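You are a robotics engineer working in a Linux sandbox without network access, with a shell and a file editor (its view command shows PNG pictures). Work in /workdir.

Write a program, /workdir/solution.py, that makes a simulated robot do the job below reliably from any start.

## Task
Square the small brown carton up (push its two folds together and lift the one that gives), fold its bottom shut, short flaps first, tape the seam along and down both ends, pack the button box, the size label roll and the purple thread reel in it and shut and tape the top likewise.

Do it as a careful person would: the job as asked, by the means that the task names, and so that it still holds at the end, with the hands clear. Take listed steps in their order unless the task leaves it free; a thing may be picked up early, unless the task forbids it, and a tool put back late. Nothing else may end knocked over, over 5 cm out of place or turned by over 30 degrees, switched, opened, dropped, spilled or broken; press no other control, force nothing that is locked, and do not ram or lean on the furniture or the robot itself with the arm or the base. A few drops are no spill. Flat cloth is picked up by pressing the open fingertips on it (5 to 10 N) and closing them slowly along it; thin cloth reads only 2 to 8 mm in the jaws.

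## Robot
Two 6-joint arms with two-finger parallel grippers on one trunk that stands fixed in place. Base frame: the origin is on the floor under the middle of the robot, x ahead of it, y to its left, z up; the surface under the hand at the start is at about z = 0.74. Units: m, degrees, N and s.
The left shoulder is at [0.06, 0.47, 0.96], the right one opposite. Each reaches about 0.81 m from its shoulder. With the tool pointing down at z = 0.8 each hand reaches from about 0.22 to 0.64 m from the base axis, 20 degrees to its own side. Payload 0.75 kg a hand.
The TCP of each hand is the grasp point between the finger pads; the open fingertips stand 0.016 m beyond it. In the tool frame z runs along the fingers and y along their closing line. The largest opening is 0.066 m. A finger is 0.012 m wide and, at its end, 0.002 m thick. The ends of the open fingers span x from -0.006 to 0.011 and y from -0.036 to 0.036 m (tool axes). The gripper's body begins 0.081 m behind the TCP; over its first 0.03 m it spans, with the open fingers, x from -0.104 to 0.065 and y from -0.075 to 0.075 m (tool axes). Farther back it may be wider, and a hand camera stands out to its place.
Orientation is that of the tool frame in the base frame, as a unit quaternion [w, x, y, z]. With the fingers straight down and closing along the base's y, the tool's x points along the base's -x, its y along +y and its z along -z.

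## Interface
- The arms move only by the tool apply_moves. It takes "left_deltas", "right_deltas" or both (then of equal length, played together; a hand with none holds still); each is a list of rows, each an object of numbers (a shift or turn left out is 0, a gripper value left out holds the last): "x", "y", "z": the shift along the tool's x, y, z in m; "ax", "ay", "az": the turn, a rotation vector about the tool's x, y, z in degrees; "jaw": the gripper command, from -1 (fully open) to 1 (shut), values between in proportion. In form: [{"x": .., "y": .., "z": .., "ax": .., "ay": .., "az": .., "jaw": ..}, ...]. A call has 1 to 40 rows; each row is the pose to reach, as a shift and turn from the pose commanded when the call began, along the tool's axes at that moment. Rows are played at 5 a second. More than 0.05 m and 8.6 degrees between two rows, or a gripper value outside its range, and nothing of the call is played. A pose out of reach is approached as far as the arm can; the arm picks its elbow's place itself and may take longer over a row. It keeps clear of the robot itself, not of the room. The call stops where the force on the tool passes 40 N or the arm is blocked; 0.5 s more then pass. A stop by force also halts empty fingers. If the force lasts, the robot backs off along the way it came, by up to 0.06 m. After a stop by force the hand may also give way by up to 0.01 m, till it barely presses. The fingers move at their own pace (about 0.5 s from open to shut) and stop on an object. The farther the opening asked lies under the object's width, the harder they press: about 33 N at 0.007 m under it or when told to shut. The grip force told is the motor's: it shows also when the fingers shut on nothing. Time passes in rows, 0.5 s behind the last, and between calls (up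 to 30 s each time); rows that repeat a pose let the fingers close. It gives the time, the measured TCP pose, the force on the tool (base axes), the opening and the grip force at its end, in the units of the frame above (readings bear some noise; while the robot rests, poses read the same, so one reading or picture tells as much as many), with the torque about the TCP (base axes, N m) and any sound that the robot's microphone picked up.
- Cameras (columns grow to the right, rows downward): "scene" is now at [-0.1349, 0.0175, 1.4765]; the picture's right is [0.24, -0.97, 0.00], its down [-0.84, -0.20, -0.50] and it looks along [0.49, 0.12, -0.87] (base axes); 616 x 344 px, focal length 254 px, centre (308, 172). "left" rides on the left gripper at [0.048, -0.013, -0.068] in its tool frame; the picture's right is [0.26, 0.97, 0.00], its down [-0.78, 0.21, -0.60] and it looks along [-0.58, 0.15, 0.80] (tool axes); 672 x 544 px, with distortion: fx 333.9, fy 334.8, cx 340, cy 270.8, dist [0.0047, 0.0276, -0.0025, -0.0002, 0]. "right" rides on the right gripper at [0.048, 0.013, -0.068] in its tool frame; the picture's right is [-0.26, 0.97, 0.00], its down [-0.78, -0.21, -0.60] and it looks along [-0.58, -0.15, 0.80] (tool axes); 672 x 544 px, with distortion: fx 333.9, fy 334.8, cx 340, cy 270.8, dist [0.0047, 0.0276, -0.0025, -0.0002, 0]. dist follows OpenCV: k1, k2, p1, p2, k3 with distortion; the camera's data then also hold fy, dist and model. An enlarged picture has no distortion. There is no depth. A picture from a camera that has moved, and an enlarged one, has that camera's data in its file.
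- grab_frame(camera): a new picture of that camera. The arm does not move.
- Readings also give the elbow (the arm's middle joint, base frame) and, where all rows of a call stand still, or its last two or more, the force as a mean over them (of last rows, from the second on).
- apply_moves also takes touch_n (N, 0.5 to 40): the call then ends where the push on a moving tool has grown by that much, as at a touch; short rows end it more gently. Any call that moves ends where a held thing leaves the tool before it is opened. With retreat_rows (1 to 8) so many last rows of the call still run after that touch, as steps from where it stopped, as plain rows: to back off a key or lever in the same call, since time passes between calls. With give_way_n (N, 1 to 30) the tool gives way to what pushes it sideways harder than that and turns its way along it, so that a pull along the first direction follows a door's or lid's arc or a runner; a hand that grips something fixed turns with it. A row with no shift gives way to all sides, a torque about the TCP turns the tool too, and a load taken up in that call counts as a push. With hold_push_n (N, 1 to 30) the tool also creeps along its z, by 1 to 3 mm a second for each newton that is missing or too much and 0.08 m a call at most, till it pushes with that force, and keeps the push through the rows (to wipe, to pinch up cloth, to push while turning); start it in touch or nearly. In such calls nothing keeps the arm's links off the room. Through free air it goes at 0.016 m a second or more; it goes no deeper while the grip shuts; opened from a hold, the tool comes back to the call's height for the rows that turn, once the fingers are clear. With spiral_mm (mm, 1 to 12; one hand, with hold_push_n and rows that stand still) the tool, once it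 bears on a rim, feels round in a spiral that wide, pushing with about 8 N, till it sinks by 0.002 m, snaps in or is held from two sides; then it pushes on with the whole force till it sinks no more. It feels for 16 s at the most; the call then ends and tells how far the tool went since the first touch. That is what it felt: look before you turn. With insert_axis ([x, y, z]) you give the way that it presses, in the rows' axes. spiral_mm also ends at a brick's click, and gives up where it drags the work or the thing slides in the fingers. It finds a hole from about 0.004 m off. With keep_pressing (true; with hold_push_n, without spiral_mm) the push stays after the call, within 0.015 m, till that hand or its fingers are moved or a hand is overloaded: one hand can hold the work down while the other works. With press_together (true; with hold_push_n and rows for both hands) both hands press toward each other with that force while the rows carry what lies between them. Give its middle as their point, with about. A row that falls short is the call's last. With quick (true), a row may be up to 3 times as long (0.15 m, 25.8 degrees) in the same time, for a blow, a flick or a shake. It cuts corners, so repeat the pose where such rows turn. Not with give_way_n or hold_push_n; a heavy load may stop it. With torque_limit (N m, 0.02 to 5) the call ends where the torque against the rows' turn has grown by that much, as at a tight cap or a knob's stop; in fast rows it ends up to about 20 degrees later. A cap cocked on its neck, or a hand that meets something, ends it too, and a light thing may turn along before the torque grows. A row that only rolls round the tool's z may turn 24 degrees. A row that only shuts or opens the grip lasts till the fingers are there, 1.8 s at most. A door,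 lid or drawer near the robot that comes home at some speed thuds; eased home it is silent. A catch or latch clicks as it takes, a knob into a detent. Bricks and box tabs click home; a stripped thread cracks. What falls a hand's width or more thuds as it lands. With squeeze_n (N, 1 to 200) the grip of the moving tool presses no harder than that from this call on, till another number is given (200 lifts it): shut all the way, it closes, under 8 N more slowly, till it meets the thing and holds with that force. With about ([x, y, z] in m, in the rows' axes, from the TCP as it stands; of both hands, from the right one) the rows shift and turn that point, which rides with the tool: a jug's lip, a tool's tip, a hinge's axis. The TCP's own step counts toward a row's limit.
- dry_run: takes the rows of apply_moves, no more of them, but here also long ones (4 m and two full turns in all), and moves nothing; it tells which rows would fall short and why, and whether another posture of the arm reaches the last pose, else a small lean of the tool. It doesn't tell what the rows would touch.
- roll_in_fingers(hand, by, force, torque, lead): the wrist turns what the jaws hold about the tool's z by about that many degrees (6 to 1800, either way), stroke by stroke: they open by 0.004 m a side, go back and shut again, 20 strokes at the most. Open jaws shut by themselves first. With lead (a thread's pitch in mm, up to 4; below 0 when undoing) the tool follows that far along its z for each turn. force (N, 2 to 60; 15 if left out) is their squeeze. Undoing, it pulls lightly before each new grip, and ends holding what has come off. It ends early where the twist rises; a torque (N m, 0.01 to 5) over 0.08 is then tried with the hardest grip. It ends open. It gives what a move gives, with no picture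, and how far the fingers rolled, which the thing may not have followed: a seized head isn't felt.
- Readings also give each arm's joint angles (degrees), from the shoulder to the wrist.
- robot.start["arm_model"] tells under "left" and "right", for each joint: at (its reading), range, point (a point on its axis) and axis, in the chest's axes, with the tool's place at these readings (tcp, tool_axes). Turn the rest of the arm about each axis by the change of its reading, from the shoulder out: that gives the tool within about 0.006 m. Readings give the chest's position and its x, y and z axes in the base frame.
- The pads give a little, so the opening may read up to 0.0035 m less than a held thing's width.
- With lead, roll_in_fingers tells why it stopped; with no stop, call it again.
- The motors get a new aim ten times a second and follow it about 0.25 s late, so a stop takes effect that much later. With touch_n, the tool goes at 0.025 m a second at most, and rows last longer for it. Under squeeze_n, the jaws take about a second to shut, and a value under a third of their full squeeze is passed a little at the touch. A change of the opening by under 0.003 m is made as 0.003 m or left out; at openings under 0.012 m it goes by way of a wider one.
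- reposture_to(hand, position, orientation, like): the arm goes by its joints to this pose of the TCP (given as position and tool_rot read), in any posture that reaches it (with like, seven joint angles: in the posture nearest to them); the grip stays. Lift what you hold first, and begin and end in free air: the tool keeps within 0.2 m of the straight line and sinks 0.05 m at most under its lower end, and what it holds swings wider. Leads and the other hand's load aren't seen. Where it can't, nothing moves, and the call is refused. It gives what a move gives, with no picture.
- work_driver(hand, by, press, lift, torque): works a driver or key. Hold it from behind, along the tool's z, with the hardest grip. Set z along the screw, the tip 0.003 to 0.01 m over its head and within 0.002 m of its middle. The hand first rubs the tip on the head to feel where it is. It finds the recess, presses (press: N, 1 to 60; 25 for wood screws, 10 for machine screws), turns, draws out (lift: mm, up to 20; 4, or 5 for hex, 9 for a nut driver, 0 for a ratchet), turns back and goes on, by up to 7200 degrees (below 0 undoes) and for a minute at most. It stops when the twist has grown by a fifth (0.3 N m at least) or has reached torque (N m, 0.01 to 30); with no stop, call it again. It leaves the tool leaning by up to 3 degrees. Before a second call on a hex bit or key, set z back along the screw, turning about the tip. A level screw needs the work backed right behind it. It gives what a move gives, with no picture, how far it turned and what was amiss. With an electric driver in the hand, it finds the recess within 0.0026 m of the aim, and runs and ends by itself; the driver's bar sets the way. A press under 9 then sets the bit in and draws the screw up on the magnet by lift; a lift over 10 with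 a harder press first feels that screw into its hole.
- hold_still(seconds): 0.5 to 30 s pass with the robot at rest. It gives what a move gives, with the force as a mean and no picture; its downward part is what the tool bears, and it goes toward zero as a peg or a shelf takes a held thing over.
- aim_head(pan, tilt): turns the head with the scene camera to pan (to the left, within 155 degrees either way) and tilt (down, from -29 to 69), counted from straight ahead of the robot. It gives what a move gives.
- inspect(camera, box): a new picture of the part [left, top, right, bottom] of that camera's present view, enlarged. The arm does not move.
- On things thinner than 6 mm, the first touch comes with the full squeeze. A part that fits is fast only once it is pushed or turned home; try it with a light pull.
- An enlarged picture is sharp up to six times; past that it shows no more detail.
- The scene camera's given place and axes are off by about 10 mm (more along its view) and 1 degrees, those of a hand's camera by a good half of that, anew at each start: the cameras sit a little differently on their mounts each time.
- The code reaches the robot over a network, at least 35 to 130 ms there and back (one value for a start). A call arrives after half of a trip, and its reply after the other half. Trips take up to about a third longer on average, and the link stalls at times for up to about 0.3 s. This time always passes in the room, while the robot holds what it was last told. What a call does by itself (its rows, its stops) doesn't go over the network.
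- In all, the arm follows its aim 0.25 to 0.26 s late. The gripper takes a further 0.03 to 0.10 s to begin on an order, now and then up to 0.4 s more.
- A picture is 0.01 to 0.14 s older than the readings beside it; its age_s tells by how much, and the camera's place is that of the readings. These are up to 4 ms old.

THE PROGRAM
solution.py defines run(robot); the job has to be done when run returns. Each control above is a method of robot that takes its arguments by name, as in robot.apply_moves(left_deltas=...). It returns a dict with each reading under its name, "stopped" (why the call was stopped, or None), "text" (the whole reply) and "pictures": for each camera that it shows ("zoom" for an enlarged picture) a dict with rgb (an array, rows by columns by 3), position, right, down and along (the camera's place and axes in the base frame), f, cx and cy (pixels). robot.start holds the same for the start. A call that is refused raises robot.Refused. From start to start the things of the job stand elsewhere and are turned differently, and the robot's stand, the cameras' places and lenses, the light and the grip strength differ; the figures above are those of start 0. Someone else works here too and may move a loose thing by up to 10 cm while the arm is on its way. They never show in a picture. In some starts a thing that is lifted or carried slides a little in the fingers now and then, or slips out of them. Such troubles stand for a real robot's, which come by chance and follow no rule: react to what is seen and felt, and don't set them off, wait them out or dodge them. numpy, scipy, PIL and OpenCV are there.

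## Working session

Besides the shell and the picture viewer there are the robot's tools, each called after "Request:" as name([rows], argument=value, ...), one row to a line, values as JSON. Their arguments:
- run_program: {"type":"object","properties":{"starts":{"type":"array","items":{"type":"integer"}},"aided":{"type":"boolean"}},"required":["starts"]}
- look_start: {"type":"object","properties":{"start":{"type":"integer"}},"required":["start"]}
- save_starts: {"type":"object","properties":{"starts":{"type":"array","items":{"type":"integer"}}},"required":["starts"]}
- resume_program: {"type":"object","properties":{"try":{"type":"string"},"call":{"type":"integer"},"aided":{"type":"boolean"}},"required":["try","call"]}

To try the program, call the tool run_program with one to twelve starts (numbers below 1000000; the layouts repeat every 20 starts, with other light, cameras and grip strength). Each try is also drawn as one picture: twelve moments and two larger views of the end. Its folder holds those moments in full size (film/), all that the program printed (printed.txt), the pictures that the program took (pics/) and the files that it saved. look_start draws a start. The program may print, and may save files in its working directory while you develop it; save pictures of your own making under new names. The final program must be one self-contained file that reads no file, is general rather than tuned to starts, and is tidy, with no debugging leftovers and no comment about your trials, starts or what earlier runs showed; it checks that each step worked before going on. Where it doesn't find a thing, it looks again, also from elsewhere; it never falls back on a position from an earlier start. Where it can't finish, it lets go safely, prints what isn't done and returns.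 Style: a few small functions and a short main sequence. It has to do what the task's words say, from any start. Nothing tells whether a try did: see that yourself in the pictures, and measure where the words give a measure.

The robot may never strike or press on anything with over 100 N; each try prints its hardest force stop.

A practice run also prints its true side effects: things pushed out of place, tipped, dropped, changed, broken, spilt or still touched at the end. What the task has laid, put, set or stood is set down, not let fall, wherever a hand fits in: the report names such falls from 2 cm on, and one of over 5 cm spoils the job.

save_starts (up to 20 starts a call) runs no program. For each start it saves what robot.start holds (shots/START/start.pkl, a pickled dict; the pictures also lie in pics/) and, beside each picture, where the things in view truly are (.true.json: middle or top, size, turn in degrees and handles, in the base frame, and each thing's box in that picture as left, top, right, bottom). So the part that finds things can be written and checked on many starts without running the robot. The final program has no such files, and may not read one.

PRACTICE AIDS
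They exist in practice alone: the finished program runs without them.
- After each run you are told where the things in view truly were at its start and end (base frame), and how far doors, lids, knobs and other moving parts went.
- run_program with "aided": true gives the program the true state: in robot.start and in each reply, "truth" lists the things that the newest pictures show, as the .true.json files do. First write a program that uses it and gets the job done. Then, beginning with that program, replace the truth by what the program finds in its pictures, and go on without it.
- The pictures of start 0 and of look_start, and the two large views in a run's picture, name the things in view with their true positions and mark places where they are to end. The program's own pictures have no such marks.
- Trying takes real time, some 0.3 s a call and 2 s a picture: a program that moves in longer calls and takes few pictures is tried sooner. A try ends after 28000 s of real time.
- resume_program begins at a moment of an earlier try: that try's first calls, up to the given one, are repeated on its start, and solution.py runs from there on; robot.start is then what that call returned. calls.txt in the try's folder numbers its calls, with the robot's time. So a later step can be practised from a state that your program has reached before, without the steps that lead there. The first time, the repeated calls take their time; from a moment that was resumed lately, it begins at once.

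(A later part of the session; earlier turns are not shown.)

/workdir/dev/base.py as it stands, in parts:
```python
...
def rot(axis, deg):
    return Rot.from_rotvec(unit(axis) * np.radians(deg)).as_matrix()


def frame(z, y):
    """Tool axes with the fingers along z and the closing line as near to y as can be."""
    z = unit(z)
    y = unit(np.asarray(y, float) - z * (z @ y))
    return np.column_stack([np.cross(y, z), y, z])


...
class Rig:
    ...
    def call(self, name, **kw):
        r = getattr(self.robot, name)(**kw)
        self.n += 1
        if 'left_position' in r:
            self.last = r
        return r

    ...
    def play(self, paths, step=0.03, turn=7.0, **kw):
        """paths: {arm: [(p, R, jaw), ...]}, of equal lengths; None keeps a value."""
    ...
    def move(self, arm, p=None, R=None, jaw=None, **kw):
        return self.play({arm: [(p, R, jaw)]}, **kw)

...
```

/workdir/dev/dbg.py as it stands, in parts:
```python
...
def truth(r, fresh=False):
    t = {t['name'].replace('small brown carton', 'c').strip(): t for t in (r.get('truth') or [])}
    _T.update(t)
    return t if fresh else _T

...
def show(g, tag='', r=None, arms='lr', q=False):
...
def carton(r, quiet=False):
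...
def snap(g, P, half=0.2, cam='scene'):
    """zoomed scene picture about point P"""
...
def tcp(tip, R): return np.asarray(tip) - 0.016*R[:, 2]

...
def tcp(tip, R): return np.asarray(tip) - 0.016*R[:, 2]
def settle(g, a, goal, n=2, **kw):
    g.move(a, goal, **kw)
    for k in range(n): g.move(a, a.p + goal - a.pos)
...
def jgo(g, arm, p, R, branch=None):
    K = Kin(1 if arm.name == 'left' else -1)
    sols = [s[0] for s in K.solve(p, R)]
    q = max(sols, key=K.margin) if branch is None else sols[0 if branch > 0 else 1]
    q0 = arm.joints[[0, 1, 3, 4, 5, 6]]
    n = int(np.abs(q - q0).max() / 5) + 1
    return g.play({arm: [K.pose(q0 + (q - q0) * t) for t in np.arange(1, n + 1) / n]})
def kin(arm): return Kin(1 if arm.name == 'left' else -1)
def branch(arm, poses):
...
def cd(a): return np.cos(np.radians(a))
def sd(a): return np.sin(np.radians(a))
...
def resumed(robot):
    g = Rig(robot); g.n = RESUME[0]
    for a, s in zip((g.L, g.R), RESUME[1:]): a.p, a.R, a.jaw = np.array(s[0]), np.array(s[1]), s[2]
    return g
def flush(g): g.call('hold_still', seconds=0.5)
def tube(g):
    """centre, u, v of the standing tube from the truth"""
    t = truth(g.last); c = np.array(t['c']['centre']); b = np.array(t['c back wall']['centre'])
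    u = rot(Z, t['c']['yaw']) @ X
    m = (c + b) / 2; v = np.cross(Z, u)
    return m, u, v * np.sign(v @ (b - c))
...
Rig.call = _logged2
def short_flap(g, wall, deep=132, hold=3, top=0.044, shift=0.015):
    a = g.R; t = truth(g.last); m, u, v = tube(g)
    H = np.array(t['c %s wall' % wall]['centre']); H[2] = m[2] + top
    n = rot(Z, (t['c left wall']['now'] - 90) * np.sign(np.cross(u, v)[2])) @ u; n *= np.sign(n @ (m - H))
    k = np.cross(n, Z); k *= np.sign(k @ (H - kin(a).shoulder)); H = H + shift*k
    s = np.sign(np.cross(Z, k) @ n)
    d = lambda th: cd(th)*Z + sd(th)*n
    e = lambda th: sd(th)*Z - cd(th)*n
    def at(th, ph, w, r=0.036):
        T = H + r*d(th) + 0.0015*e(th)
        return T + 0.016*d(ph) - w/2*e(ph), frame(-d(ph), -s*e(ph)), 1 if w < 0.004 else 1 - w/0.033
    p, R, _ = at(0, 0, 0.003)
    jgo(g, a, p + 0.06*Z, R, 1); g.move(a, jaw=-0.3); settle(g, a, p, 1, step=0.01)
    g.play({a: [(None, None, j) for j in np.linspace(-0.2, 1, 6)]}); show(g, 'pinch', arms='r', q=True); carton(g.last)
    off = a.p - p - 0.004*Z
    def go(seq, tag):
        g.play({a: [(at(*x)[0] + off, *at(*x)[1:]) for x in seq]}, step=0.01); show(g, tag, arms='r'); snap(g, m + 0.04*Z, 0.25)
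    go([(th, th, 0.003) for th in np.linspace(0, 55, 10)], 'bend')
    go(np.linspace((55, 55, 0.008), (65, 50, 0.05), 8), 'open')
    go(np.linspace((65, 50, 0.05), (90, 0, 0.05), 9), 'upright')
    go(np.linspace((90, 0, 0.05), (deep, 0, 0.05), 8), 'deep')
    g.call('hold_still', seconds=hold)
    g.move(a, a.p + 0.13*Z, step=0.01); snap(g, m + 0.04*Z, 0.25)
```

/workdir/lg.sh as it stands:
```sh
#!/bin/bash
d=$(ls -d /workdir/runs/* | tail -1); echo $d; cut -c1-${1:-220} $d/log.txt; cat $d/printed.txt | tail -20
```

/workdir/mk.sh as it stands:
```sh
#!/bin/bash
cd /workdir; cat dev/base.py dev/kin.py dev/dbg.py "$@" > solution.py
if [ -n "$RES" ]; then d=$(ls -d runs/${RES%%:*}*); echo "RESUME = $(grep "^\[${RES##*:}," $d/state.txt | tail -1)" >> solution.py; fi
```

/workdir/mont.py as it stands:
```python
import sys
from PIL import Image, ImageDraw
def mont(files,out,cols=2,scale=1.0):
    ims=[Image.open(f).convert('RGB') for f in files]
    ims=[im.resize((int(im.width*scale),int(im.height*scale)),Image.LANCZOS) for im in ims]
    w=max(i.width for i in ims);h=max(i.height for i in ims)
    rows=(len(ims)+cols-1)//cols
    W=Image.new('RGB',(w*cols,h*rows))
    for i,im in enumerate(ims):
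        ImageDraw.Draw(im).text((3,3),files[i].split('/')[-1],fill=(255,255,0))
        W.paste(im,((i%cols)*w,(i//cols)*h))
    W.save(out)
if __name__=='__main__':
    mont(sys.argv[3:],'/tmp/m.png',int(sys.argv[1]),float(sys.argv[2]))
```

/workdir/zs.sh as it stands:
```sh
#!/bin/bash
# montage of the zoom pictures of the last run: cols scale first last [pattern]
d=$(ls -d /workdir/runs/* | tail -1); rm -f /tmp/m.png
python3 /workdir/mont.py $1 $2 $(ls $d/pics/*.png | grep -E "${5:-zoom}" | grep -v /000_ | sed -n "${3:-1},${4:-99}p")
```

```bash
cd /workdir; ./lg.sh 200; ./zs.sh 3 0.6 2 13
```

```text
/workdir/runs/033_start6
     carton [0.366, -0.1, 0.854] yaw -90.0 tilt 90 z [0.806, 0.902];batf=0.8 baw=97.4 ftf=1.7 lw=82.6 rtf=-1.3 rw=82.6
place (np.float64(50.30058799988565), 'R', -1, 30) 47.99999999999999
     carton [0.364, -0.233, 0.854] yaw -34.0 tilt 90 z [0.806, 0.902];batf=1.3 baw=96.6 ftf=1.5 lw=83.4 rbof=1.5 rtf=-1.3 rw=83.4
#97 pinch |R 497 -226 945 e 1 -1 -1 F 8 4 4 w2 q 29 30 68 0 82 -20
     carton [0.365, -0.235, 0.854] yaw -34.0 tilt 90 z [0.806, 0.902];batf=1.3 baw=96.6 ftf=1.5 lw=83.4 rbof=1.1 rtf=-1.3 rw=83.4
#98 bend |R 466 -198 925 e 3 0 5 F 0 0 5 w2
     carton [0.362, -0.229, 0.855] yaw -34.0 tilt 90 z [0.807, 0.903];babof=-3.2 batf=1.4 baw=95.7 ftf=0.7 lw=84.3 rbof=53.8 rtf=-1.3 rw=84.3
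#100 open |R 460 -192 911 e 10 -6 13 F 2 -3 10 w50
     carton [0.356, -0.223, 0.856] yaw -34.0 tilt 91 z [0.808, 0.904];babof=-3.1 batf=1.3 baw=97.6 ftf=0.7 lw=82.4 rbof=41.6 rtf=-1.3 rw=82.4
#102 upright |R 462 -193 925 e 12 -7 17 F -3 -6 14 w51 r 0 -3 -1
     carton [0.355, -0.22, 0.854] yaw -35.0 tilt 90 z [0.806, 0.902];babof=-5.0 batf=3.8 baw=98.7 ftf=0.6 lw=81.3 rbof=45.1 rtf=-1.3 rw=81.3
#104 deep |R 456 -189 887 e 0 2 4 F 0 1 3 w50
     carton [0.34, -0.21, 0.854] yaw -32.0 tilt 90 z [0.806, 0.902];babof=-1.2 batf=1.0 baw=98.0 ftf=-0.7 lw=82.0 rbof=23.6 rtf=-1.3 rw=82.0
     carton [0.34, -0.21, 0.854] yaw -32.0 tilt 90 z [0.806, 0.902];babof=-1.2 batf=0.9 baw=98.1 lw=81.9 rbof=24.2 rtf=-1.3 rw=81.9
#113 pinch |R 312 -96 947 e 1 -1 0 F 1 0 2 w2 q 56 20 84 0 76 6
     carton [0.344, -0.21, 0.855] yaw -31.0 tilt 90 z [0.806, 0.903];babof=-1.2 batf=0.9 baw=98.2 lbof=-1.0 lw=81.8 rbof=24.2 rtf=-1.3 rw=81.8
#114 bend |R 344 -119 931 e 1 3 10 F -5 -2 9 w2
     carton [0.342, -0.214, 0.854] yaw -33.0 tilt 90 z [0.805, 0.903];babof=-1.2 batf=0.6 baw=95.9 fbof=-3.4 ftf=3.7 lbof=53.6 lw=84.1 rbof=24.1 rtf=-1.3 rw=84.1
#116 open |R 352 -123 913 e -5 10 15 F -5 2 13 w50 r 2 -1 2
     carton [0.348, -0.217, 0.854] yaw -33.0 tilt 90 z [0.806, 0.902];babof=-3.1 batf=1.4 baw=94.7 fbof=-1.5 ftf=1.3 lbof=41.9 lw=85.3 rbof=24.1 rtf=-1.3 rw=85.3
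#118 upright |R 355 -128 913 e -2 6 4 F 3 7 8 w50
     carton [0.349, -0.219, 0.854] yaw -34.0 tilt 90 z [0.806, 0.902];babof=-1.3 batf=1.7 baw=92.9 fbof=-1.5 ftf=1.5 lbof=104.2 lw=87.1 rbof=24.1 rtf=-1.3 rw=87.1
#120 deep |R 351 -127 884 e 4 -2 6 F 1 0 6 w50
     carton [0.333, -0.214, 0.859] yaw -33.0 tilt 88 z [0.798, 0.919];babof=-1.3 batf=1.5 baw=93.4 fbof=-1.5 ftf=1.4 lbof=136.8 lw=86.6 rbof=24.1 rtf=-1.3 rw=86.6
     carton [0.347, -0.209, 0.854] yaw -29.0 tilt 90 z [0.806, 0.902];babof=-1.3 batf=1.1 baw=93.0 fbof=-1.4 ftf=1.2 lbof=88.0 lw=87.0 rbof=24.0 rtf=-1.2 rw=87.0
     carton [0.347, -0.209, 0.854] yaw -29.0 tilt 90 z [0.806, 0.902];babof=-1.3 batf=1.1 baw=93.0 fbof=-1.4 ftf=1.2 lbof=88.0 lw=87.0 rbof=24.0 rtf=-1.2 rw=87.0
```

View /tmp/m.png

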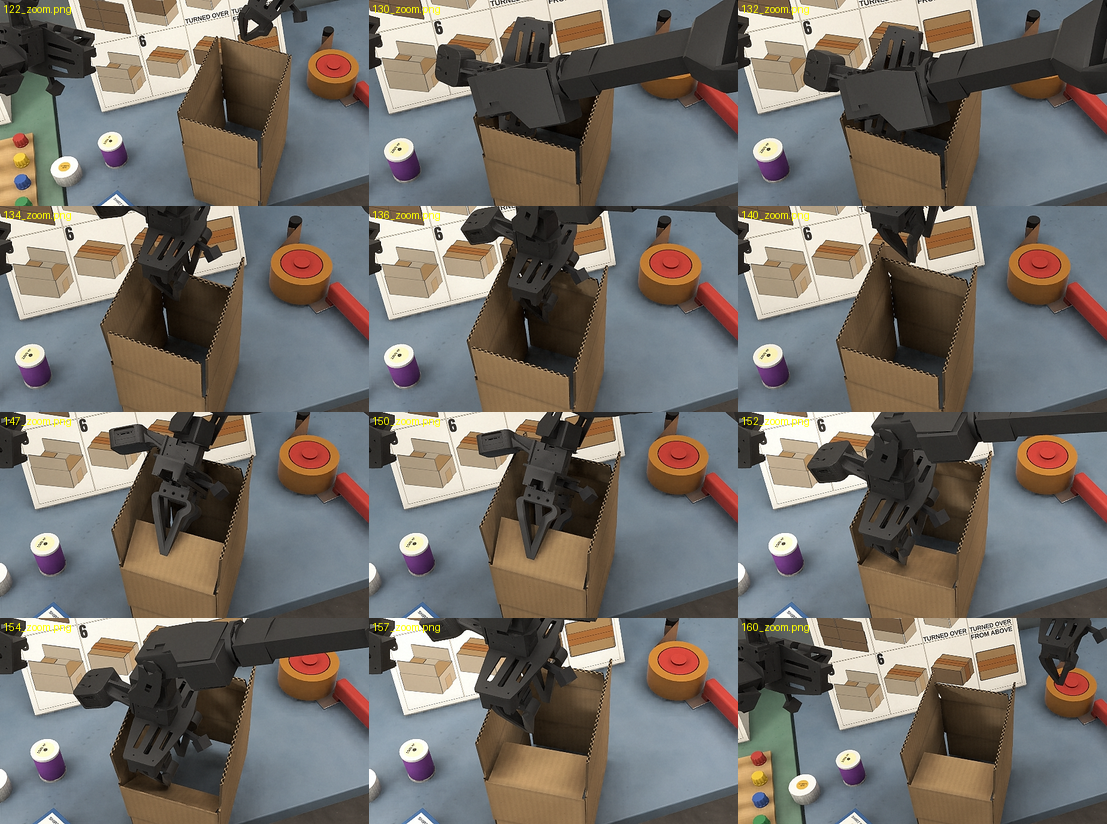

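```bash
cd /workdir
python3 - <<'EOF'
s=open('dev/dbg.py').read()
i=s.index("def short_flap"); j=s.index("    g.move(a, a.p + 0.13*Z, step=0.01); snap(g, m + 0.04*Z, 0.25)\n")+len("    g.move(a, a.p + 0.13*Z, step=0.01); snap(g, m + 0.04*Z, 0.25)\n")
new='''def short_flap(g, wall, top=0.044, shift=0.015):
    a = g.R; t = truth(g.last); m, u, v = tube(g)
    H = np.array(t['c %s wall' % wall]['centre']); H[2] = m[2] + top
    n = rot(Z, (t['c left wall']['now'] - 90) * np.sign(np.cross(u, v)[2])) @ u; n *= np.sign(n @ (m - H))
    k = np.cross(n, Z); k *= np.sign(k @ (H - kin(a).shoulder)); H = H + shift*k
    s = np.sign(np.cross(Z, k) @ n)
    d = lambda th: cd(th)*Z + sd(th)*n
    e = lambda th: sd(th)*Z - cd(th)*n
    def at(th, ph, w, load, r=0.043):
        T = H + r*d(th) + 0.0015*e(th) - load*Z
        return T + 0.016*d(ph) - w/2*e(ph), frame(-d(ph), -s*e(ph)), 1 if w < 0.004 else 1 - w/0.033
    p, R, _ = at(0, 0, 0.003, 0)
    jgo(g, a, p + 0.05*Z, R, 1); g.move(a, jaw=-0.3); settle(g, a, p, 1, step=0.01)
    g.play({a: [(None, None, j) for j in np.linspace(-0.2, 1, 6)]}); show(g, 'pinch', arms='r', q=True); carton(g.last)
    off = a.pos - p
    def go(seq, tag):
        g.play({a: [(at(*x)[0] + off, *at(*x)[1:]) for x in seq]}, step=0.01); show(g, tag, arms='r'); carton(g.last)
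    go(np.linspace((0, 0, 0.003, 0.006), (58, 58, 0.003, 0.013), 10), 'bend')
    go(np.linspace((62, 58, 0.008, 0.013), (75, 52, 0.04, 0.011), 5), 'open'); snap(g, m + 0.04*Z, 0.25)
    go(np.linspace((75, 52, 0.04, 0.011), (115, 0, 0.04, 0.008), 9), 'upright'); snap(g, m + 0.04*Z, 0.25)
    g.move(a, a.p + 0.07*Z, step=0.015); carton(g.last)
    C = H + off + 0.012*n + 0.016*Z
    g.move(a, C + 0.05*Z, jaw=-1); settle(g, a, C - 0.034*Z, 1, step=0.008); show(g, 'straddle', arms='r'); carton(g.last)
    g.play({a: [(None, None, 1 - w/0.033) for w in np.linspace(0.06, 0.032, 6)] + [(None,)]*5}); show(g, 'crease', arms='r'); snap(g, m + 0.04*Z, 0.25)
    g.play({a: [(None, None, 1 - w/0.033) for w in np.linspace(0.04, 0.066, 4)]})
    g.move(a, a.p + 0.13*Z, step=0.015); snap(g, m + 0.04*Z, 0.25)
'''
open('dev/dbg.py','w').write(s[:i]+new+s[j:])
EOF
cat > dev/e21.py <<'EOF'

def run(robot):
    g = resumed(robot)
    P = [0.43, -0.1, 0.9]; snap(g, P, 0.3)
    short_flap(g, 'right'); short_flap(g, 'left')
    g.move(g.R, g.R.p + [0.05, -0.2, 0]); snap(g, P, 0.3)
    flush(g)
EOF
sed -n 88,93p runs/033*/calls.txt; RES=033:91 ./mk.sh dev/e21.py; python3 fake.py 033 91
```

```text
88 192.9 s apply_moves
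89 193.7 s apply_moves
90 196.3 s apply_moves
91 197.5 s apply_moves
92 197.6 s inspect
93 200.1 s apply_moves
ok 43 calls
```

Request:
resume_program(try="033_start6", call=91, aided=true)

```text
start 6: the program ran to its end; ended at 259 s after 43 calls; force stops 0; side effects: none; picture: runs/034_start6/film.png
truly, at the start (base frame, m): small brown carton middle [0.477, -0.115, 0.742], turned -90.0 degrees; button box middle [0.369, 0.05, 0.756], turned -152.0 degrees; small brown carton inside top [0.435, -0.115, 0.808], turned -90.0 degrees; size label roll middle [0.498, 0.131, 0.755], turned 73.0 degrees; purple thread reel middle [0.507, 0.04, 0.769], turned -40.0 degrees; small brown carton left bottom flap middle [0.4, -0.085, 0.748], turned to 0.0 degrees (shut 90.0, open 0.0); small brown carton front bottom flap middle [0.396, -0.115, 0.742], turned to 0.0 degrees (shut 90.0, open 0.0); small brown carton back bottom flap middle [0.396, -0.245, 0.75], turned to 0.0 degrees (shut 90.0, open 0.0); green thumb knob middle [0.449, 0.21, 0.757], turned -90.0 degrees; small brown carton left wall middle [0.477, -0.085, 0.748], turned to 2.0 degrees (shut 90.0, open 0.0); blue thumb knob middle [0.501, 0.21, 0.757], turned -90.0 degrees; tension spring middle [0.449, 0.26, 0.757], turned -90.0 degrees; small brown carton back wall middle [0.477, -0.245, 0.75], turned to 178.0 degrees (shut 90.0, open 0.0); tension spring middle [0.501, 0.26, 0.757], turned -90.0 degrees; yellow thumb knob middle [0.553, 0.21, 0.757], turned -90.0 degrees; spring peg board middle [0.527, 0.235, 0.747], turned -90.0 degrees
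truly, at the end (base frame, m): small brown carton middle [0.36, -0.238, 0.854], turned -37.0 degrees; button box middle [0.369, 0.05, 0.756], turned -152.0 degrees; small brown carton inside top [0.4, -0.185, 0.896], turned -37.0 degrees; size label roll middle [0.498, 0.131, 0.755], turned 73.0 degrees; purple thread reel middle [0.507, 0.04, 0.769], turned -40.0 degrees; small brown carton front bottom flap middle [0.36, -0.238, 0.935], turned to -0.1 degrees (shut 90.0, open 0.0); small brown carton right bottom flap middle [0.454, -0.224, 0.901], turned to 85.4 degrees (shut 90.0, open 0.0); small brown carton right wall middle [0.48, -0.245, 0.854], turned to 87.0 degrees (shut 90.0, open 0.0); small brown carton back bottom flap middle [0.445, -0.136, 0.935], turned to 1.0 degrees (shut 90.0, open 0.0); small brown carton left bottom flap middle [0.349, -0.149, 0.909], turned to 71.8 degrees (shut 90.0, open 0.0); small brown carton back wall middle [0.445, -0.135, 0.854], turned to 93.0 degrees (shut 90.0, open 0.0); small brown carton right top flap middle [0.48, -0.246, 0.777], turned to -1.3 degrees (shut 90.0, open 0.0); small brown carton front top flap middle [0.36, -0.238, 0.773], turned to 1.0 degrees (shut 90.0, open 0.0); small brown carton left wall middle [0.325, -0.129, 0.854], turned to 87.0 degrees (shut 90.0, open 0.0); red tape gun middle [0.526, -0.456, 0.769], turned 10.0 degrees; small brown carton back top flap middle [0.445, -0.136, 0.773], turned to 0.4 degrees (shut 90.0, open 0.0)
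truly, parts that move: small brown carton left bottom flap turns from 90 (shut) to 0 (open) degrees: 0 at the start, -1.6 to 143.8 on the way, 71.8 at the end; small brown carton front bottom flap turns from 90 (shut) to 0 (open) degrees: 0 at the start, -0.1 to 0 on the way, -0.1 at the end; small brown carton back bottom flap turns from 90 (shut) to 0 (open) degrees: 0 at the start, -6.3 to 1.1 on the way, 1 at the end; small brown carton left wall turns from 90 (shut) to 0 (open) degrees: 2 at the start, 2 to 87 on the way, 87 at the end; small brown carton back wall turns from 90 (shut) to 0 (open) degrees: 178 at the start, 93 to 178 on the way, 93 at the end; small brown carton right bottom flap turns from 90 (shut) to 0 (open) degrees: 0.2 at the start, 0.2 to 146.4 on the way, 85.4 at the end; small brown carton left top flap turns from 90 (shut) to 0 (open) degrees: 0 at the start, 0 to 0 on the way, 0 at the end; small brown carton front top flap turns from 90 (shut) to 0 (open) degrees: 1.7 at the start, -0.4 to 1.7 on the way, 1 at the end
```

```bash
cd /workdir; ./lg.sh 200 | sed -E 's/ (batf|ftf|rtf|ltf|baw|rw)=[-0-9.]+//g; s/ z \[[^]]*\]//'; ./zs.sh 3 0.5 2 10
```

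```text
/workdir/runs/034_start6
     carton [0.364, -0.233, 0.854] yaw -34.0 tilt 90;batf=1.3 lw=83.4 rbof=1.5
#98 pinch |R 498 -227 955 e 1 -1 2 F -4 -3 2 w2 q 29 30 67 0 83 -21
     carton [0.365, -0.238, 0.854] yaw -33.0 tilt 90;batf=1.2 lw=82.8 rbof=0.8
#99 bend |R 465 -195 926 e 5 -1 12 F 1 -1 10 w2
     carton [0.37, -0.232, 0.854] yaw -34.0 tilt 90;babof=-3.6 lw=84.8 rbof=59.6
#100 open |R 460 -190 913 e 12 -6 21 F 0 -4 14 w40 r 1 -3 -1
    the right wrist leant on something, up to 6 N
     carton [0.365, -0.227, 0.854] yaw -35.0 tilt 90;babof=-6.3 lbof=-1.6 lw=82.5 rbof=54.8
     carton [0.365, -0.227, 0.854] yaw -35.0 tilt 90;babof=-6.3 lbof=-1.6 lw=82.5 rbof=54.8
#102 upright |R 451 -187 891 e -2 1 4 F -9 -5 3 w39
     carton [0.365, -0.225, 0.854] yaw -39.0 tilt 90;babof=-1.5 lbof=-1.5 lw=87.0 rbof=125.6
     carton [0.365, -0.225, 0.854] yaw -39.0 tilt 90;babof=-1.5 lbof=-1.5 lw=87.0 rbof=125.6
     carton [0.367, -0.23, 0.854] yaw -39.0 tilt 90;babof=-1.4 lbof=-1.4 lw=87.0 rbof=65.8
#107 straddle |R 489 -218 879 e 2 2 7 F 1 1 6 w65
     carton [0.368, -0.23, 0.854] yaw -39.0 tilt 90;babof=-1.4 lbof=-1.4 lw=87.0 rbof=129.9
#108 crease |R 489 -220 875 e 2 1 4 F 3 1 4 w30
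     carton [0.367, -0.235, 0.854] yaw -37.0 tilt 90;babof=-1.4 lbof=-1.4 lw=86.5 rbof=146.4
     carton [0.372, -0.246, 0.854] yaw -39.0 tilt 90;babof=-1.4 lbof=-1.4 lw=87.0 rbof=82.5
#117 pinch |R 352 -124 955 e 1 -1 1 F -1 0 2 w2 q 50 20 82 0 77 2
     carton [0.377, -0.246, 0.855] yaw -38.0 tilt 90;babof=-1.4 lbof=-0.9 lw=86.9 rbof=82.4
#118 bend |R 392 -155 931 e 3 2 17 F -7 -3 15 w2
     carton [0.378, -0.246, 0.854] yaw -38.0 tilt 90;babof=-1.4 lbof=59.1 lw=87.0 rbof=85.2
#119 open |R 400 -158 912 e -1 9 20 F -4 0 18 w40 r 3 -1 1
     carton [0.379, -0.245, 0.854] yaw -38.0 tilt 90;batf=1.6 lbof=66.4 lw=87.0 rbof=98.8
     carton [0.379, -0.245, 0.854] yaw -38.0 tilt 90;batf=1.6 lbof=66.6 lw=87.0 rbof=98.8
#121 upright |R 400 -165 884 e 3 -1 -2 F 9 6 -1 w39
     carton [0.38, -0.25, 0.854] yaw -38.0 tilt 90;babof=1.1 lbof=134.1 lw=87.0 rbof=91.4
     carton [0.38, -0.25, 0.854] yaw -38.0 tilt 90;babof=1.1 lbof=133.7 lw=87.0 rbof=91.4
     carton [0.37, -0.245, 0.854] yaw -37.0 tilt 90;babof=1.1 lbof=68.8 lw=87.0 rbof=85.4
#126 straddle |R 363 -132 878 e 4 1 6 F 2 1 4 w65
     carton [0.37, -0.245, 0.854] yaw -37.0 tilt 90;babof=1.0 lbof=126.7 lw=87.0 rbof=85.4
#127 crease |R 361 -131 876 e 2 1 4 F -1 0 4 w32
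     carton [0.37, -0.248, 0.854] yaw -37.0 tilt 90;babof=1.0 lbof=143.8 lw=87.0 rbof=85.4
     carton [0.36, -0.238, 0.854] yaw -37.0 tilt 90;babof=1.0 lbof=71.8 lw=87.0 rbof=85.4
     carton [0.36, -0.238, 0.854] yaw -37.0 tilt 90;babof=1.0 lbof=71.8 lw=87.0 rbof=85.4
```

View /tmp/m.png

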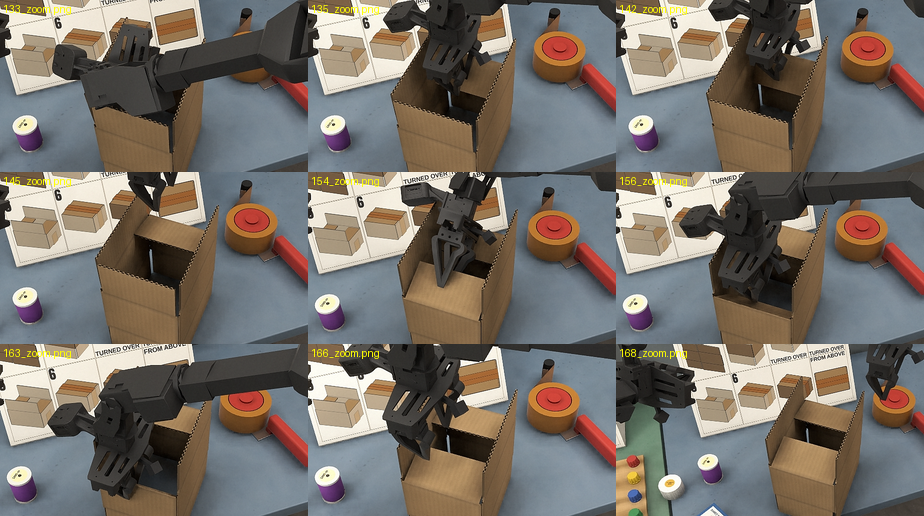

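```bash
cd /workdir
sed -i 's/cut -c1-${1:-220} $d\/log.txt/sed -E "s\/ ?(batf|ftf|rtf|ltf|baw|rw)=[-0-9.]+\/\/g; s\/ z \\[[^]]*\\]\/\/" $d\/log.txt | uniq | cut -c1-${1:-220}/' lg.sh; cat lg.sh
cat > dev/e22.py <<'EOF'

def run(robot):
    g = resumed(robot)
    P = [0.41, -0.18, 0.9]; snap(g, P, 0.3)
    m, u, v = tube(g)
    N = {g.L: -v, g.R: v}
    hl = rot(Z, -100) @ X
    RR = {g.L: frame(cd(24)*hl - sd(24)*Z, np.cross(hl, Z)), g.R: frame(cd(50)*v - sd(50)*Z, -np.cross(v, Z))}
    for a in RR:
        if RR[a][2, 0] > 0: RR[a] = RR[a] @ rot(Z, 180)
    def at(a, th, r=0.05, load=0):
        n = N[a]; h = m - 0.066*n + 0.048*Z
        return tcp(h + r*(cd(th)*Z + sd(th)*n) + 0.005*(sd(th)*Z - cd(th)*n) - load*Z, RR[a]), RR[a], 1
    for a in (g.R, g.L):
        p, R, _ = at(a, -25); b = branch(a, [at(a, th) for th in (-25, 0, 90)])
        g.move(a, jaw=1); jgo(g, a, p + 0.06*Z - 0.02*N[a], R, b); settle(g, a, p, 1)
    off = {a: a.p - at(a, -25)[0] for a in N}
    show(g, 'ready', q=True); snap(g, m + 0.05*Z, 0.25)
    def arc(t0, t1):
        g.play({a: [(at(a, th)[0] + off[a], at(a, th)[1]) for th in np.linspace(t0, t1, 2 + abs(t1 - t0)//6)] for a in N})
        show(g, 'arc %d' % t1); snap(g, m + 0.05*Z, 0.25)
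    for t0, t1 in ((-25, 15), (15, 35), (35, 60), (60, 85), (85, 105)):
        arc(t0, t1)
    g.call('hold_still', seconds=20); carton(g.last)
    g.play({a: [(a.p + 0.08*Z,)] for a in N}, step=0.01); snap(g, m + 0.05*Z, 0.25)
    flush(g)
EOF
tail -4 runs/034*/calls.txt; RES=034:133 ./mk.sh dev/e22.py; python3 fake.py 034 133 v | grep -E "branch|call|IK|ready"
```

```text
#!/bin/bash
d=$(ls -d /workdir/runs/* | tail -1); echo $d; sed -E "s/ ?(batf|ftf|rtf|ltf|baw|rw)=[-0-9.]+//g; s/ z \[[^]]*\]//" $d/log.txt | uniq | cut -c1-${1:-220}; cat $d/printed.txt | tail -20
131 255.2 s inspect
132 257.3 s apply_moves
133 257.4 s inspect
134 258.5 s hold_still
ok 25 calls
branches [40. 31.]
branches [6. 6.]
#143 ready |L 460 -99 952 e 0 0 0 F 1 -1 -1 w0 q 42 57 41 66 58 -84 |R 341 -268 957 e 0 0 0 F 9 4 2 w0 q 26 -17 138 39 28 -57
```

Request:
resume_program(try="034_start6", call=133, aided=true)

```text
start 6: the program ran to its end; ended at 304 s after 25 calls; force stops 0; side effects: none; picture: runs/035_start6/film.png
truly, at the start (base frame, m): small brown carton middle [0.477, -0.115, 0.742], turned -90.0 degrees; button box middle [0.369, 0.05, 0.756], turned -152.0 degrees; small brown carton inside top [0.435, -0.115, 0.808], turned -90.0 degrees; size label roll middle [0.498, 0.131, 0.755], turned 73.0 degrees; purple thread reel middle [0.507, 0.04, 0.769], turned -40.0 degrees; small brown carton left bottom flap middle [0.4, -0.085, 0.748], turned to 0.0 degrees (shut 90.0, open 0.0); small brown carton front bottom flap middle [0.396, -0.115, 0.742], turned to 0.0 degrees (shut 90.0, open 0.0); small brown carton back bottom flap middle [0.396, -0.245, 0.75], turned to 0.0 degrees (shut 90.0, open 0.0); green thumb knob middle [0.449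, 0.21, 0.757], turned -90.0 degrees; small brown carton left wall middle [0.477, -0.085, 0.748], turned to 2.0 degrees (shut 90.0, open 0.0); blue thumb knob middle [0.501, 0.21, 0.757], turned -90.0 degrees; tension spring middle [0.449, 0.26, 0.757], turned -90.0 degrees; small brown carton back wall middle [0.477, -0.245, 0.75], turned to 178.0 degrees (shut 90.0, open 0.0); tension spring middle [0.501, 0.26, 0.757], turned -90.0 degrees; yellow thumb knob middle [0.553, 0.21, 0.757], turned -90.0 degrees; spring peg board middle [0.527, 0.235, 0.747], turned -90.0 degrees
truly, at the end (base frame, m): small brown carton middle [0.385, -0.198, 0.854], turned -52.0 degrees; button box middle [0.369, 0.05, 0.756], turned -152.0 degrees; small brown carton inside top [0.438, -0.156, 0.896], turned -52.0 degrees; size label roll middle [0.498, 0.131, 0.755], turned 73.0 degrees; purple thread reel middle [0.507, 0.04, 0.769], turned -40.0 degrees; small brown carton front bottom flap middle [0.386, -0.197, 0.935], turned to 1.4 degrees (shut 90.0, open 0.0); small brown carton back bottom flap middle [0.493, -0.121, 0.935], turned to 3.1 degrees (shut 90.0, open 0.0); small brown carton left bottom flap middle [0.398, -0.108, 0.908], turned to 72.9 degrees (shut 90.0, open 0.0); small brown carton right bottom flap middle [0.48, -0.208, 0.903], turned to 82.4 degrees (shut 90.0, open 0.0); small brown carton back wall middle [0.494, -0.12, 0.854], turned to 92.7 degrees (shut 90.0, open 0.0); small brown carton right wall middle [0.5, -0.235, 0.854], turned to 87.3 degrees (shut 90.0, open 0.0); small brown carton left wall middle [0.38, -0.082, 0.854], turned to 87.3 degrees (shut 90.0, open 0.0); small brown carton front top flap middle [0.385, -0.198, 0.773], turned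 to -0.9 degrees (shut 90.0, open 0.0); small brown carton back top flap middle [0.494, -0.12, 0.773], turned to 0.6 degrees (shut 90.0, open 0.0); small brown carton right top flap middle [0.5, -0.235, 0.777], turned to -1.2 degrees (shut 90.0, open 0.0); small brown carton left top flap middle [0.38, -0.082, 0.777], turned to 0.0 degrees (shut 90.0, open 0.0)
truly, parts that move: small brown carton left bottom flap turns from 90 (shut) to 0 (open) degrees: 0 at the start, -1.6 to 143.8 on the way, 72.9 at the end; small brown carton front bottom flap turns from 90 (shut) to 0 (open) degrees: 0 at the start, -0.1 to 9.7 on the way, 1.4 at the end; small brown carton back bottom flap turns from 90 (shut) to 0 (open) degrees: 0 at the start, -6.3 to 15 on the way, 3.1 at the end; small brown carton left wall turns from 90 (shut) to 0 (open) degrees: 2 at the start, 2 to 89.7 on the way, 87.3 at the end; small brown carton back wall turns from 90 (shut) to 0 (open) degrees: 178 at the start, 90.3 to 178 on the way, 92.7 at the end; small brown carton right bottom flap turns from 90 (shut) to 0 (open) degrees: 1.5 at the start, 0.8 to 146.4 on the way, 82.4 at the end; small brown carton right wall turns from 90 (shut) to 0 (open) degrees: 83.4 at the start, 82.5 to 89.7 on the way, 87.3 at the end; small brown carton right top flap turns from 90 (shut) to 0 (open) degrees: -1.3 at the start, -1.3 to -1.2 on the way, -1.2 at the end
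```

```bash
cd /workdir; ./lg.sh 200; ./zs.sh 3 0.5 2 10
```

```text
/workdir/runs/035_start6
     carton [0.36, -0.238, 0.854] yaw -37.0 tilt 90;babof=1.0 lbof=71.8 lw=87.0 rbof=85.4
branches [40. 31.]
branches [6. 6.]
#143 ready |L 462 -98 950 e 3 3 5 F -2 2 2 w0 q 42 57 42 68 57 -85 |R 340 -267 956 e 1 -2 2 F 0 0 3 w0 q 26 -17 138 39 27 -57
     carton [0.36, -0.238, 0.854] yaw -37.0 tilt 90;babof=1.0 lbof=71.8 lw=87.0 rbof=85.4
#145 arc 15 |L 452 -118 954 e 13 10 3 F -12 16 1 w0 |R 356 -244 956 e -4 -6 -4 F -7 -8 -2 w0
     carton [0.361, -0.235, 0.854] yaw -39.0 tilt 90;babof=5.2 fbof=4.5 lbof=72.0 lw=88.2 rbof=82.5
#147 arc 35 |L 462 -119 952 e 33 23 6 F -9 18 3 w0 r -1 0 3 |R 365 -233 949 e -5 -8 -5 F -10 -12 0 w0
     carton [0.366, -0.225, 0.854] yaw -42.0 tilt 90;babof=10.9 fbof=9.7 lbof=72.3 lw=89.7 rbof=82.4
#149 arc 60 |L 478 -118 949 e 60 36 18 F -3 18 8 w0 r -1 -1 6 |R 370 -221 930 e -10 -9 -10 F -17 -12 3 w0
     carton [0.374, -0.211, 0.854] yaw -48.0 tilt 90;babof=14.9 fbof=6.2 lbof=72.6 lw=88.6 rbof=82.4
#151 arc 85 |L 493 -115 936 e 79 46 25 F 4 16 11 w0 r -2 -1 8 |R 374 -212 914 e -11 -6 -6 F -18 -14 7 w0
     carton [0.38, -0.202, 0.854] yaw -51.0 tilt 90;babof=15.0 fbof=1.9 lbof=72.8 lw=88.6 rbof=82.5
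STOP stopped in row 5 (left hand): the arm was blocked; the commanded pose is now the measured 
#153 arc 105 |L 506 -107 923 e 0 0 0 F -3 3 -2 w0 |R 380 -206 914 e 0 0 0 F 1 0 -1 w0
     carton [0.387, -0.197, 0.854] yaw -52.0 tilt 90;babof=3.4 fbof=1.5 lbof=72.9 lw=87.8 rbof=82.4
     carton [0.387, -0.197, 0.854] yaw -52.0 tilt 90;babof=3.3 fbof=1.4 lbof=72.9 lw=87.7 rbof=82.4
     carton [0.385, -0.198, 0.854] yaw -52.0 tilt 90;babof=3.1 fbof=1.4 lbof=72.9 lw=87.3 rbof=82.4
```

View /tmp/m.png

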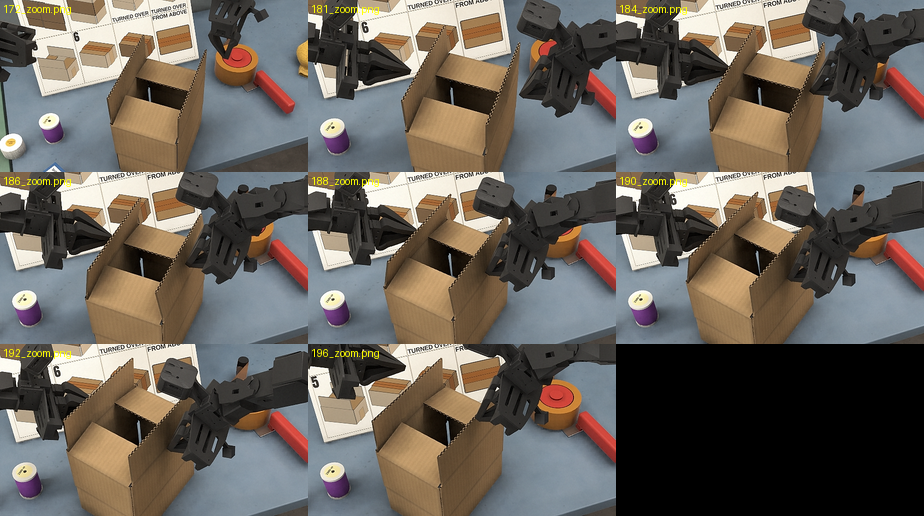

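```bash
cd /workdir
cat > dev/e23.py <<'EOF'

def run(robot):
    g = resumed(robot)
    P = [0.41, -0.18, 0.9]; snap(g, P, 0.3); a = g.R
    for wall, w1, hold in (('left', 0.032, 0.5), ('left', 0.032, 30), ('left', 0.02, 0.5), ('right', 0.032, 30), ('right', 0.02, 0.5)):
        t = truth(g.last); m, u, v = tube(g)
        H = np.array(t['c %s wall' % wall]['centre']); H[2] = m[2] + 0.044
        n = u * np.sign(u @ (m - H)); k = np.cross(n, Z); k *= np.sign(k @ (H - kin(a).shoulder)); H = H + 0.015*k
        R = frame(-Z, np.sign(np.cross(Z, k) @ n)*n); C = H + 0.012*n + 0.016*Z
        g.move(a, C + 0.09*Z, R, -1); settle(g, a, C + 0.04*Z, 1); settle(g, a, C - 0.034*Z, 1, step=0.008)
        g.play({a: [(None, None, 1 - w/0.033) for w in np.linspace(0.06, w1, 6)]}); g.call('hold_still', seconds=hold); show(g, 'crease %s %s' % (wall, hold), arms='r'); carton(g.last)
        g.play({a: [(None, None, 1 - w/0.033) for w in np.linspace(w1 + 0.004, 0.05, 6)]}); carton(g.last)
        g.move(a, a.p + 0.07*Z, step=0.004); g.move(a, a.p + 0.06*Z); g.call('hold_still', seconds=3); snap(g, P, 0.3)
    flush(g)
EOF
RES=034:133 ./mk.sh dev/e23.py; python3 fake.py 034 133
```

```text
ok 63 calls
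```

Request:
resume_program(try="034_start6", call=133, aided=true)

```text
start 6: the program ran to its end; ended at 425 s after 63 calls; force stops 0; side effects: none; picture: runs/036_start6/film.png
truly, at the start (base frame, m): small brown carton middle [0.477, -0.115, 0.742], turned -90.0 degrees; button box middle [0.369, 0.05, 0.756], turned -152.0 degrees; small brown carton inside top [0.435, -0.115, 0.808], turned -90.0 degrees; size label roll middle [0.498, 0.131, 0.755], turned 73.0 degrees; purple thread reel middle [0.507, 0.04, 0.769], turned -40.0 degrees; small brown carton left bottom flap middle [0.4, -0.085, 0.748], turned to 0.0 degrees (shut 90.0, open 0.0); small brown carton front bottom flap middle [0.396, -0.115, 0.742], turned to 0.0 degrees (shut 90.0, open 0.0); small brown carton back bottom flap middle [0.396, -0.245, 0.75], turned to 0.0 degrees (shut 90.0, open 0.0); green thumb knob middle [0.449, 0.21, 0.757], turned -90.0 degrees; small brown carton left wall middle [0.477, -0.085, 0.748], turned to 2.0 degrees (shut 90.0, open 0.0); blue thumb knob middle [0.501, 0.21, 0.757], turned -90.0 degrees; tension spring middle [0.449, 0.26, 0.757], turned -90.0 degrees; small brown carton back wall middle [0.477, -0.245, 0.75], turned to 178.0 degrees (shut 90.0, open 0.0); tension spring middle [0.501, 0.26, 0.757], turned -90.0 degrees; yellow thumb knob middle [0.553, 0.21, 0.757], turned -90.0 degrees; spring peg board middle [0.527, 0.235, 0.747], turned -90.0 degrees
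truly, at the end (base frame, m): small brown carton middle [0.373, -0.251, 0.854], turned -15.0 degrees; button box middle [0.369, 0.05, 0.756], turned -152.0 degrees; small brown carton inside top [0.389, -0.186, 0.896], turned -15.0 degrees; size label roll middle [0.498, 0.131, 0.755], turned 73.0 degrees; purple thread reel middle [0.507, 0.04, 0.769], turned -40.0 degrees; small brown carton right bottom flap middle [0.455, -0.202, 0.895], turned to 94.7 degrees (shut 90.0, open 0.0); small brown carton back bottom flap middle [0.412, -0.124, 0.935], turned to 0.9 degrees (shut 90.0, open 0.0); small brown carton front bottom flap middle [0.373, -0.251, 0.935], turned to -0.1 degrees (shut 90.0, open 0.0); small brown carton right wall middle [0.486, -0.211, 0.854], turned to 87.0 degrees (shut 90.0, open 0.0); small brown carton back wall middle [0.413, -0.123, 0.854], turned to 93.0 degrees (shut 90.0, open 0.0); small brown carton left bottom flap middle [0.331, -0.173, 0.897], turned to 92.8 degrees (shut 90.0, open 0.0); small brown carton right top flap middle [0.487, -0.212, 0.777], turned to -1.1 degrees (shut 90.0, open 0.0); small brown carton left wall middle [0.299, -0.163, 0.854], turned to 87.0 degrees (shut 90.0, open 0.0); small brown carton back top flap middle [0.412, -0.124, 0.773], turned to 0.6 degrees (shut 90.0, open 0.0); small brown carton front top flap middle [0.373, -0.25, 0.773], turned to 0.7 degrees (shut 90.0, open 0.0); small brown carton left top flap middle [0.299, -0.163, 0.777], turned to 0.0 degrees (shut 90.0, open 0.0)
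truly, parts that move: small brown carton left bottom flap turns from 90 (shut) to 0 (open) degrees: 0 at the start, 0 to 158.4 on the way, 92.8 at the end; small brown carton front bottom flap turns from 90 (shut) to 0 (open) degrees: 0 at the start, -0.1 to 0 on the way, -0.1 at the end; small brown carton back bottom flap turns from 90 (shut) to 0 (open) degrees: 0 at the start, 0 to 1 on the way, 0.9 at the end; small brown carton left wall turns from 90 (shut) to 0 (open) degrees: 2 at the start, 2 to 87.3 on the way, 87 at the end; small brown carton back wall turns from 90 (shut) to 0 (open) degrees: 178 at the start, 92.7 to 178 on the way, 93 at the end; small brown carton right bottom flap turns from 90 (shut) to 0 (open) degrees: 85.4 at the start, 83.1 to 156.3 on the way, 94.7 at the end; small brown carton right wall turns from 90 (shut) to 0 (open) degrees: 87 at the start, 87 to 87.3 on the way, 87 at the end; small brown carton right top flap turns from 90 (shut) to 0 (open) degrees: -1.3 at the start, -1.3 to -1.1 on the way, -1.1 at the end
```

```bash
cd /workdir; ./lg.sh 200
```

```text
/workdir/runs/036_start6
     carton [0.36, -0.238, 0.854] yaw -37.0 tilt 90;babof=1.0 lbof=71.8 lw=87.0 rbof=85.4
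#142 crease left 0.5 |R 344 -126 878 e 2 0 3 F 2 2 5 w32
     carton [0.363, -0.237, 0.854] yaw -35.0 tilt 90;babof=1.0 lbof=143.0 lw=87.1 rbof=84.3
     carton [0.362, -0.236, 0.854] yaw -35.0 tilt 90;babof=1.0 lbof=133.7 lw=87.1 rbof=84.2
     carton [0.357, -0.236, 0.854] yaw -32.0 tilt 90;babof=1.0 lbof=83.7 lw=87.1 rbof=84.2
#154 crease left 30 |R 332 -123 877 e 1 1 3 F 0 1 4 w30
     carton [0.36, -0.235, 0.854] yaw -30.0 tilt 90;babof=1.0 lbof=145.2 lw=87.1 rbof=83.6
     carton [0.36, -0.235, 0.854] yaw -30.0 tilt 90;babof=1.0 lbof=135.2 lw=87.1 rbof=83.6
     carton [0.356, -0.233, 0.854] yaw -27.0 tilt 90;babof=1.0 lbof=87.8 lw=87.1 rbof=83.6
#166 crease left 0.5 |R 321 -124 877 e 2 0 3 F -3 -3 3 w18
     carton [0.367, -0.233, 0.854] yaw -23.0 tilt 90;babof=1.0 lbof=158.4 lw=87.1 rbof=83.2
     carton [0.36, -0.231, 0.854] yaw -24.0 tilt 90;babof=1.0 lbof=134.8 lw=87.1 rbof=83.2
     carton [0.355, -0.23, 0.854] yaw -21.0 tilt 90;babof=1.0 lbof=93.0 lw=87.1 rbof=83.1
#178 crease right 30 |R 465 -186 876 e 1 1 2 F -2 -1 3 w31
     carton [0.357, -0.236, 0.854] yaw -19.0 tilt 90;babof=0.9 lbof=92.9 lw=87.1 rbof=145.1
     carton [0.36, -0.24, 0.854] yaw -18.0 tilt 90;babof=0.9 lbof=92.9 lw=87.0 rbof=134.2
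     carton [0.363, -0.242, 0.854] yaw -18.0 tilt 90;babof=0.9 lbof=92.9 lw=87.0 rbof=93.5
#190 crease right 0.5 |R 472 -191 877 e 2 1 3 F 2 2 4 w20
     carton [0.363, -0.248, 0.854] yaw -14.0 tilt 90;babof=0.9 lbof=92.8 lw=87.0 rbof=156.3
     carton [0.37, -0.25, 0.854] yaw -15.0 tilt 90;babof=0.9 lbof=92.8 lw=87.0 rbof=134.8
     carton [0.373, -0.251, 0.854] yaw -15.0 tilt 90;babof=0.9 lbof=92.8 lw=87.0 rbof=94.7
```

```bash
cd /workdir
sed -n 180,186p runs/036*/calls.txt
python3 - <<'EOF'
s=open('dev/e22.py').read()
s=s.replace("hl = rot(Z, -100) @ X","hl = rot(Z, -92) @ X").replace("    for a in (g.R, g.L):","    g.move(g.R, g.R.p + [-0.05, -0.15, 0.02])\n    for a in (g.R, g.L):")
open('dev/e22.py','w').write(s)
EOF
RES=036:183 ./mk.sh dev/e22.py; python3 fake.py 036 183 v | grep -E "branch|call|IK|ready"
```

```text
180 396.7 s apply_moves
181 397.7 s apply_moves
182 401.3 s hold_still
183 401.4 s inspect
184 402.8 s apply_moves
185 403.8 s apply_moves
186 404.6 s apply_moves
ok 26 calls
branches [47. 42.]
branches [18. 18.]
#194 ready |L 415 -78 952 e 0 0 0 F -1 1 -1 w0 q 45 40 73 79 43 -99 |R 355 -276 957 e 0 0 0 F 0 1 -4 w0 q 16 -10 131 49 45 -88
```

Request:
resume_program(try="036_start6", call=183, aided=true)

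```text
start 6: the program ran to its end; ended at 450 s after 26 calls; force stops 0; side effects: none; picture: runs/037_start6/film.png
truly, at the start (base frame, m): small brown carton middle [0.477, -0.115, 0.742], turned -90.0 degrees; button box middle [0.369, 0.05, 0.756], turned -152.0 degrees; small brown carton inside top [0.435, -0.115, 0.808], turned -90.0 degrees; size label roll middle [0.498, 0.131, 0.755], turned 73.0 degrees; purple thread reel middle [0.507, 0.04, 0.769], turned -40.0 degrees; small brown carton left bottom flap middle [0.4, -0.085, 0.748], turned to 0.0 degrees (shut 90.0, open 0.0); small brown carton front bottom flap middle [0.396, -0.115, 0.742], turned to 0.0 degrees (shut 90.0, open 0.0); small brown carton back bottom flap middle [0.396, -0.245, 0.75], turned to 0.0 degrees (shut 90.0, open 0.0); green thumb knob middle [0.449, 0.21, 0.757], turned -90.0 degrees; small brown carton left wall middle [0.477, -0.085, 0.748], turned to 2.0 degrees (shut 90.0, open 0.0); blue thumb knob middle [0.501, 0.21, 0.757], turned -90.0 degrees; tension spring middle [0.449, 0.26, 0.757], turned -90.0 degrees; small brown carton back wall middle [0.477, -0.245, 0.75], turned to 178.0 degrees (shut 90.0, open 0.0); tension spring middle [0.501, 0.26, 0.757], turned -90.0 degrees; yellow thumb knob middle [0.553, 0.21, 0.757], turned -90.0 degrees; spring peg board middle [0.527, 0.235, 0.747], turned -90.0 degrees
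truly, at the end (base frame, m): small brown carton middle [0.357, -0.221, 0.854], turned -24.0 degrees; button box middle [0.369, 0.05, 0.756], turned -152.0 degrees; small brown carton inside top [0.385, -0.16, 0.896], turned -24.0 degrees; size label roll middle [0.498, 0.131, 0.755], turned 73.0 degrees; purple thread reel middle [0.507, 0.04, 0.769], turned -40.0 degrees; small brown carton back bottom flap middle [0.407, -0.127, 0.921], turned to 54.9 degrees (shut 90.0, open 0.0); small brown carton front bottom flap middle [0.367, -0.2, 0.926], turned to 44.2 degrees (shut 90.0, open 0.0); small brown carton left bottom flap middle [0.329, -0.137, 0.897], turned to 92.9 degrees (shut 90.0, open 0.0); small brown carton right bottom flap middle [0.447, -0.186, 0.899], turned to 89.4 degrees (shut 90.0, open 0.0); small brown carton back wall middle [0.418, -0.102, 0.854], turned to 93.0 degrees (shut 90.0, open 0.0); small brown carton left wall middle [0.3, -0.121, 0.854], turned to 87.0 degrees (shut 90.0, open 0.0); small brown carton right wall middle [0.476, -0.201, 0.854], turned to 87.0 degrees (shut 90.0, open 0.0); small brown carton front top flap middle [0.357, -0.221, 0.773], turned to 0.4 degrees (shut 90.0, open 0.0); small brown carton left top flap middle [0.3, -0.121, 0.777], turned to 0.0 degrees (shut 90.0, open 0.0); small brown carton right top flap middle [0.477, -0.202, 0.777], turned to -1.1 degrees (shut 90.0, open 0.0); red tape gun middle [0.526, -0.456, 0.769], turned 10.0 degrees
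truly, parts that move: small brown carton left bottom flap turns from 90 (shut) to 0 (open) degrees: 0 at the start, 0 to 158.4 on the way, 92.9 at the end; small brown carton front bottom flap turns from 90 (shut) to 0 (open) degrees: 0 at the start, -0.1 to 76.2 on the way, 44.2 at the end; small brown carton back bottom flap turns from 90 (shut) to 0 (open) degrees: 0 at the start, 0 to 90.5 on the way, 54.9 at the end; small brown carton left wall turns from 90 (shut) to 0 (open) degrees: 2 at the start, 2 to 87.8 on the way, 87 at the end; small brown carton back wall turns from 90 (shut) to 0 (open) degrees: 178 at the start, 92.3 to 178 on the way, 93 at the end; small brown carton right bottom flap turns from 90 (shut) to 0 (open) degrees: 85.4 at the start, 83.1 to 145.6 on the way, 89.4 at the end; small brown carton right wall turns from 90 (shut) to 0 (open) degrees: 87 at the start, 87 to 87.8 on the way, 87 at the end; small brown carton right top flap turns from 90 (shut) to 0 (open) degrees: -1.3 at the start, -1.3 to -1.1 on the way, -1.1 at the end
```

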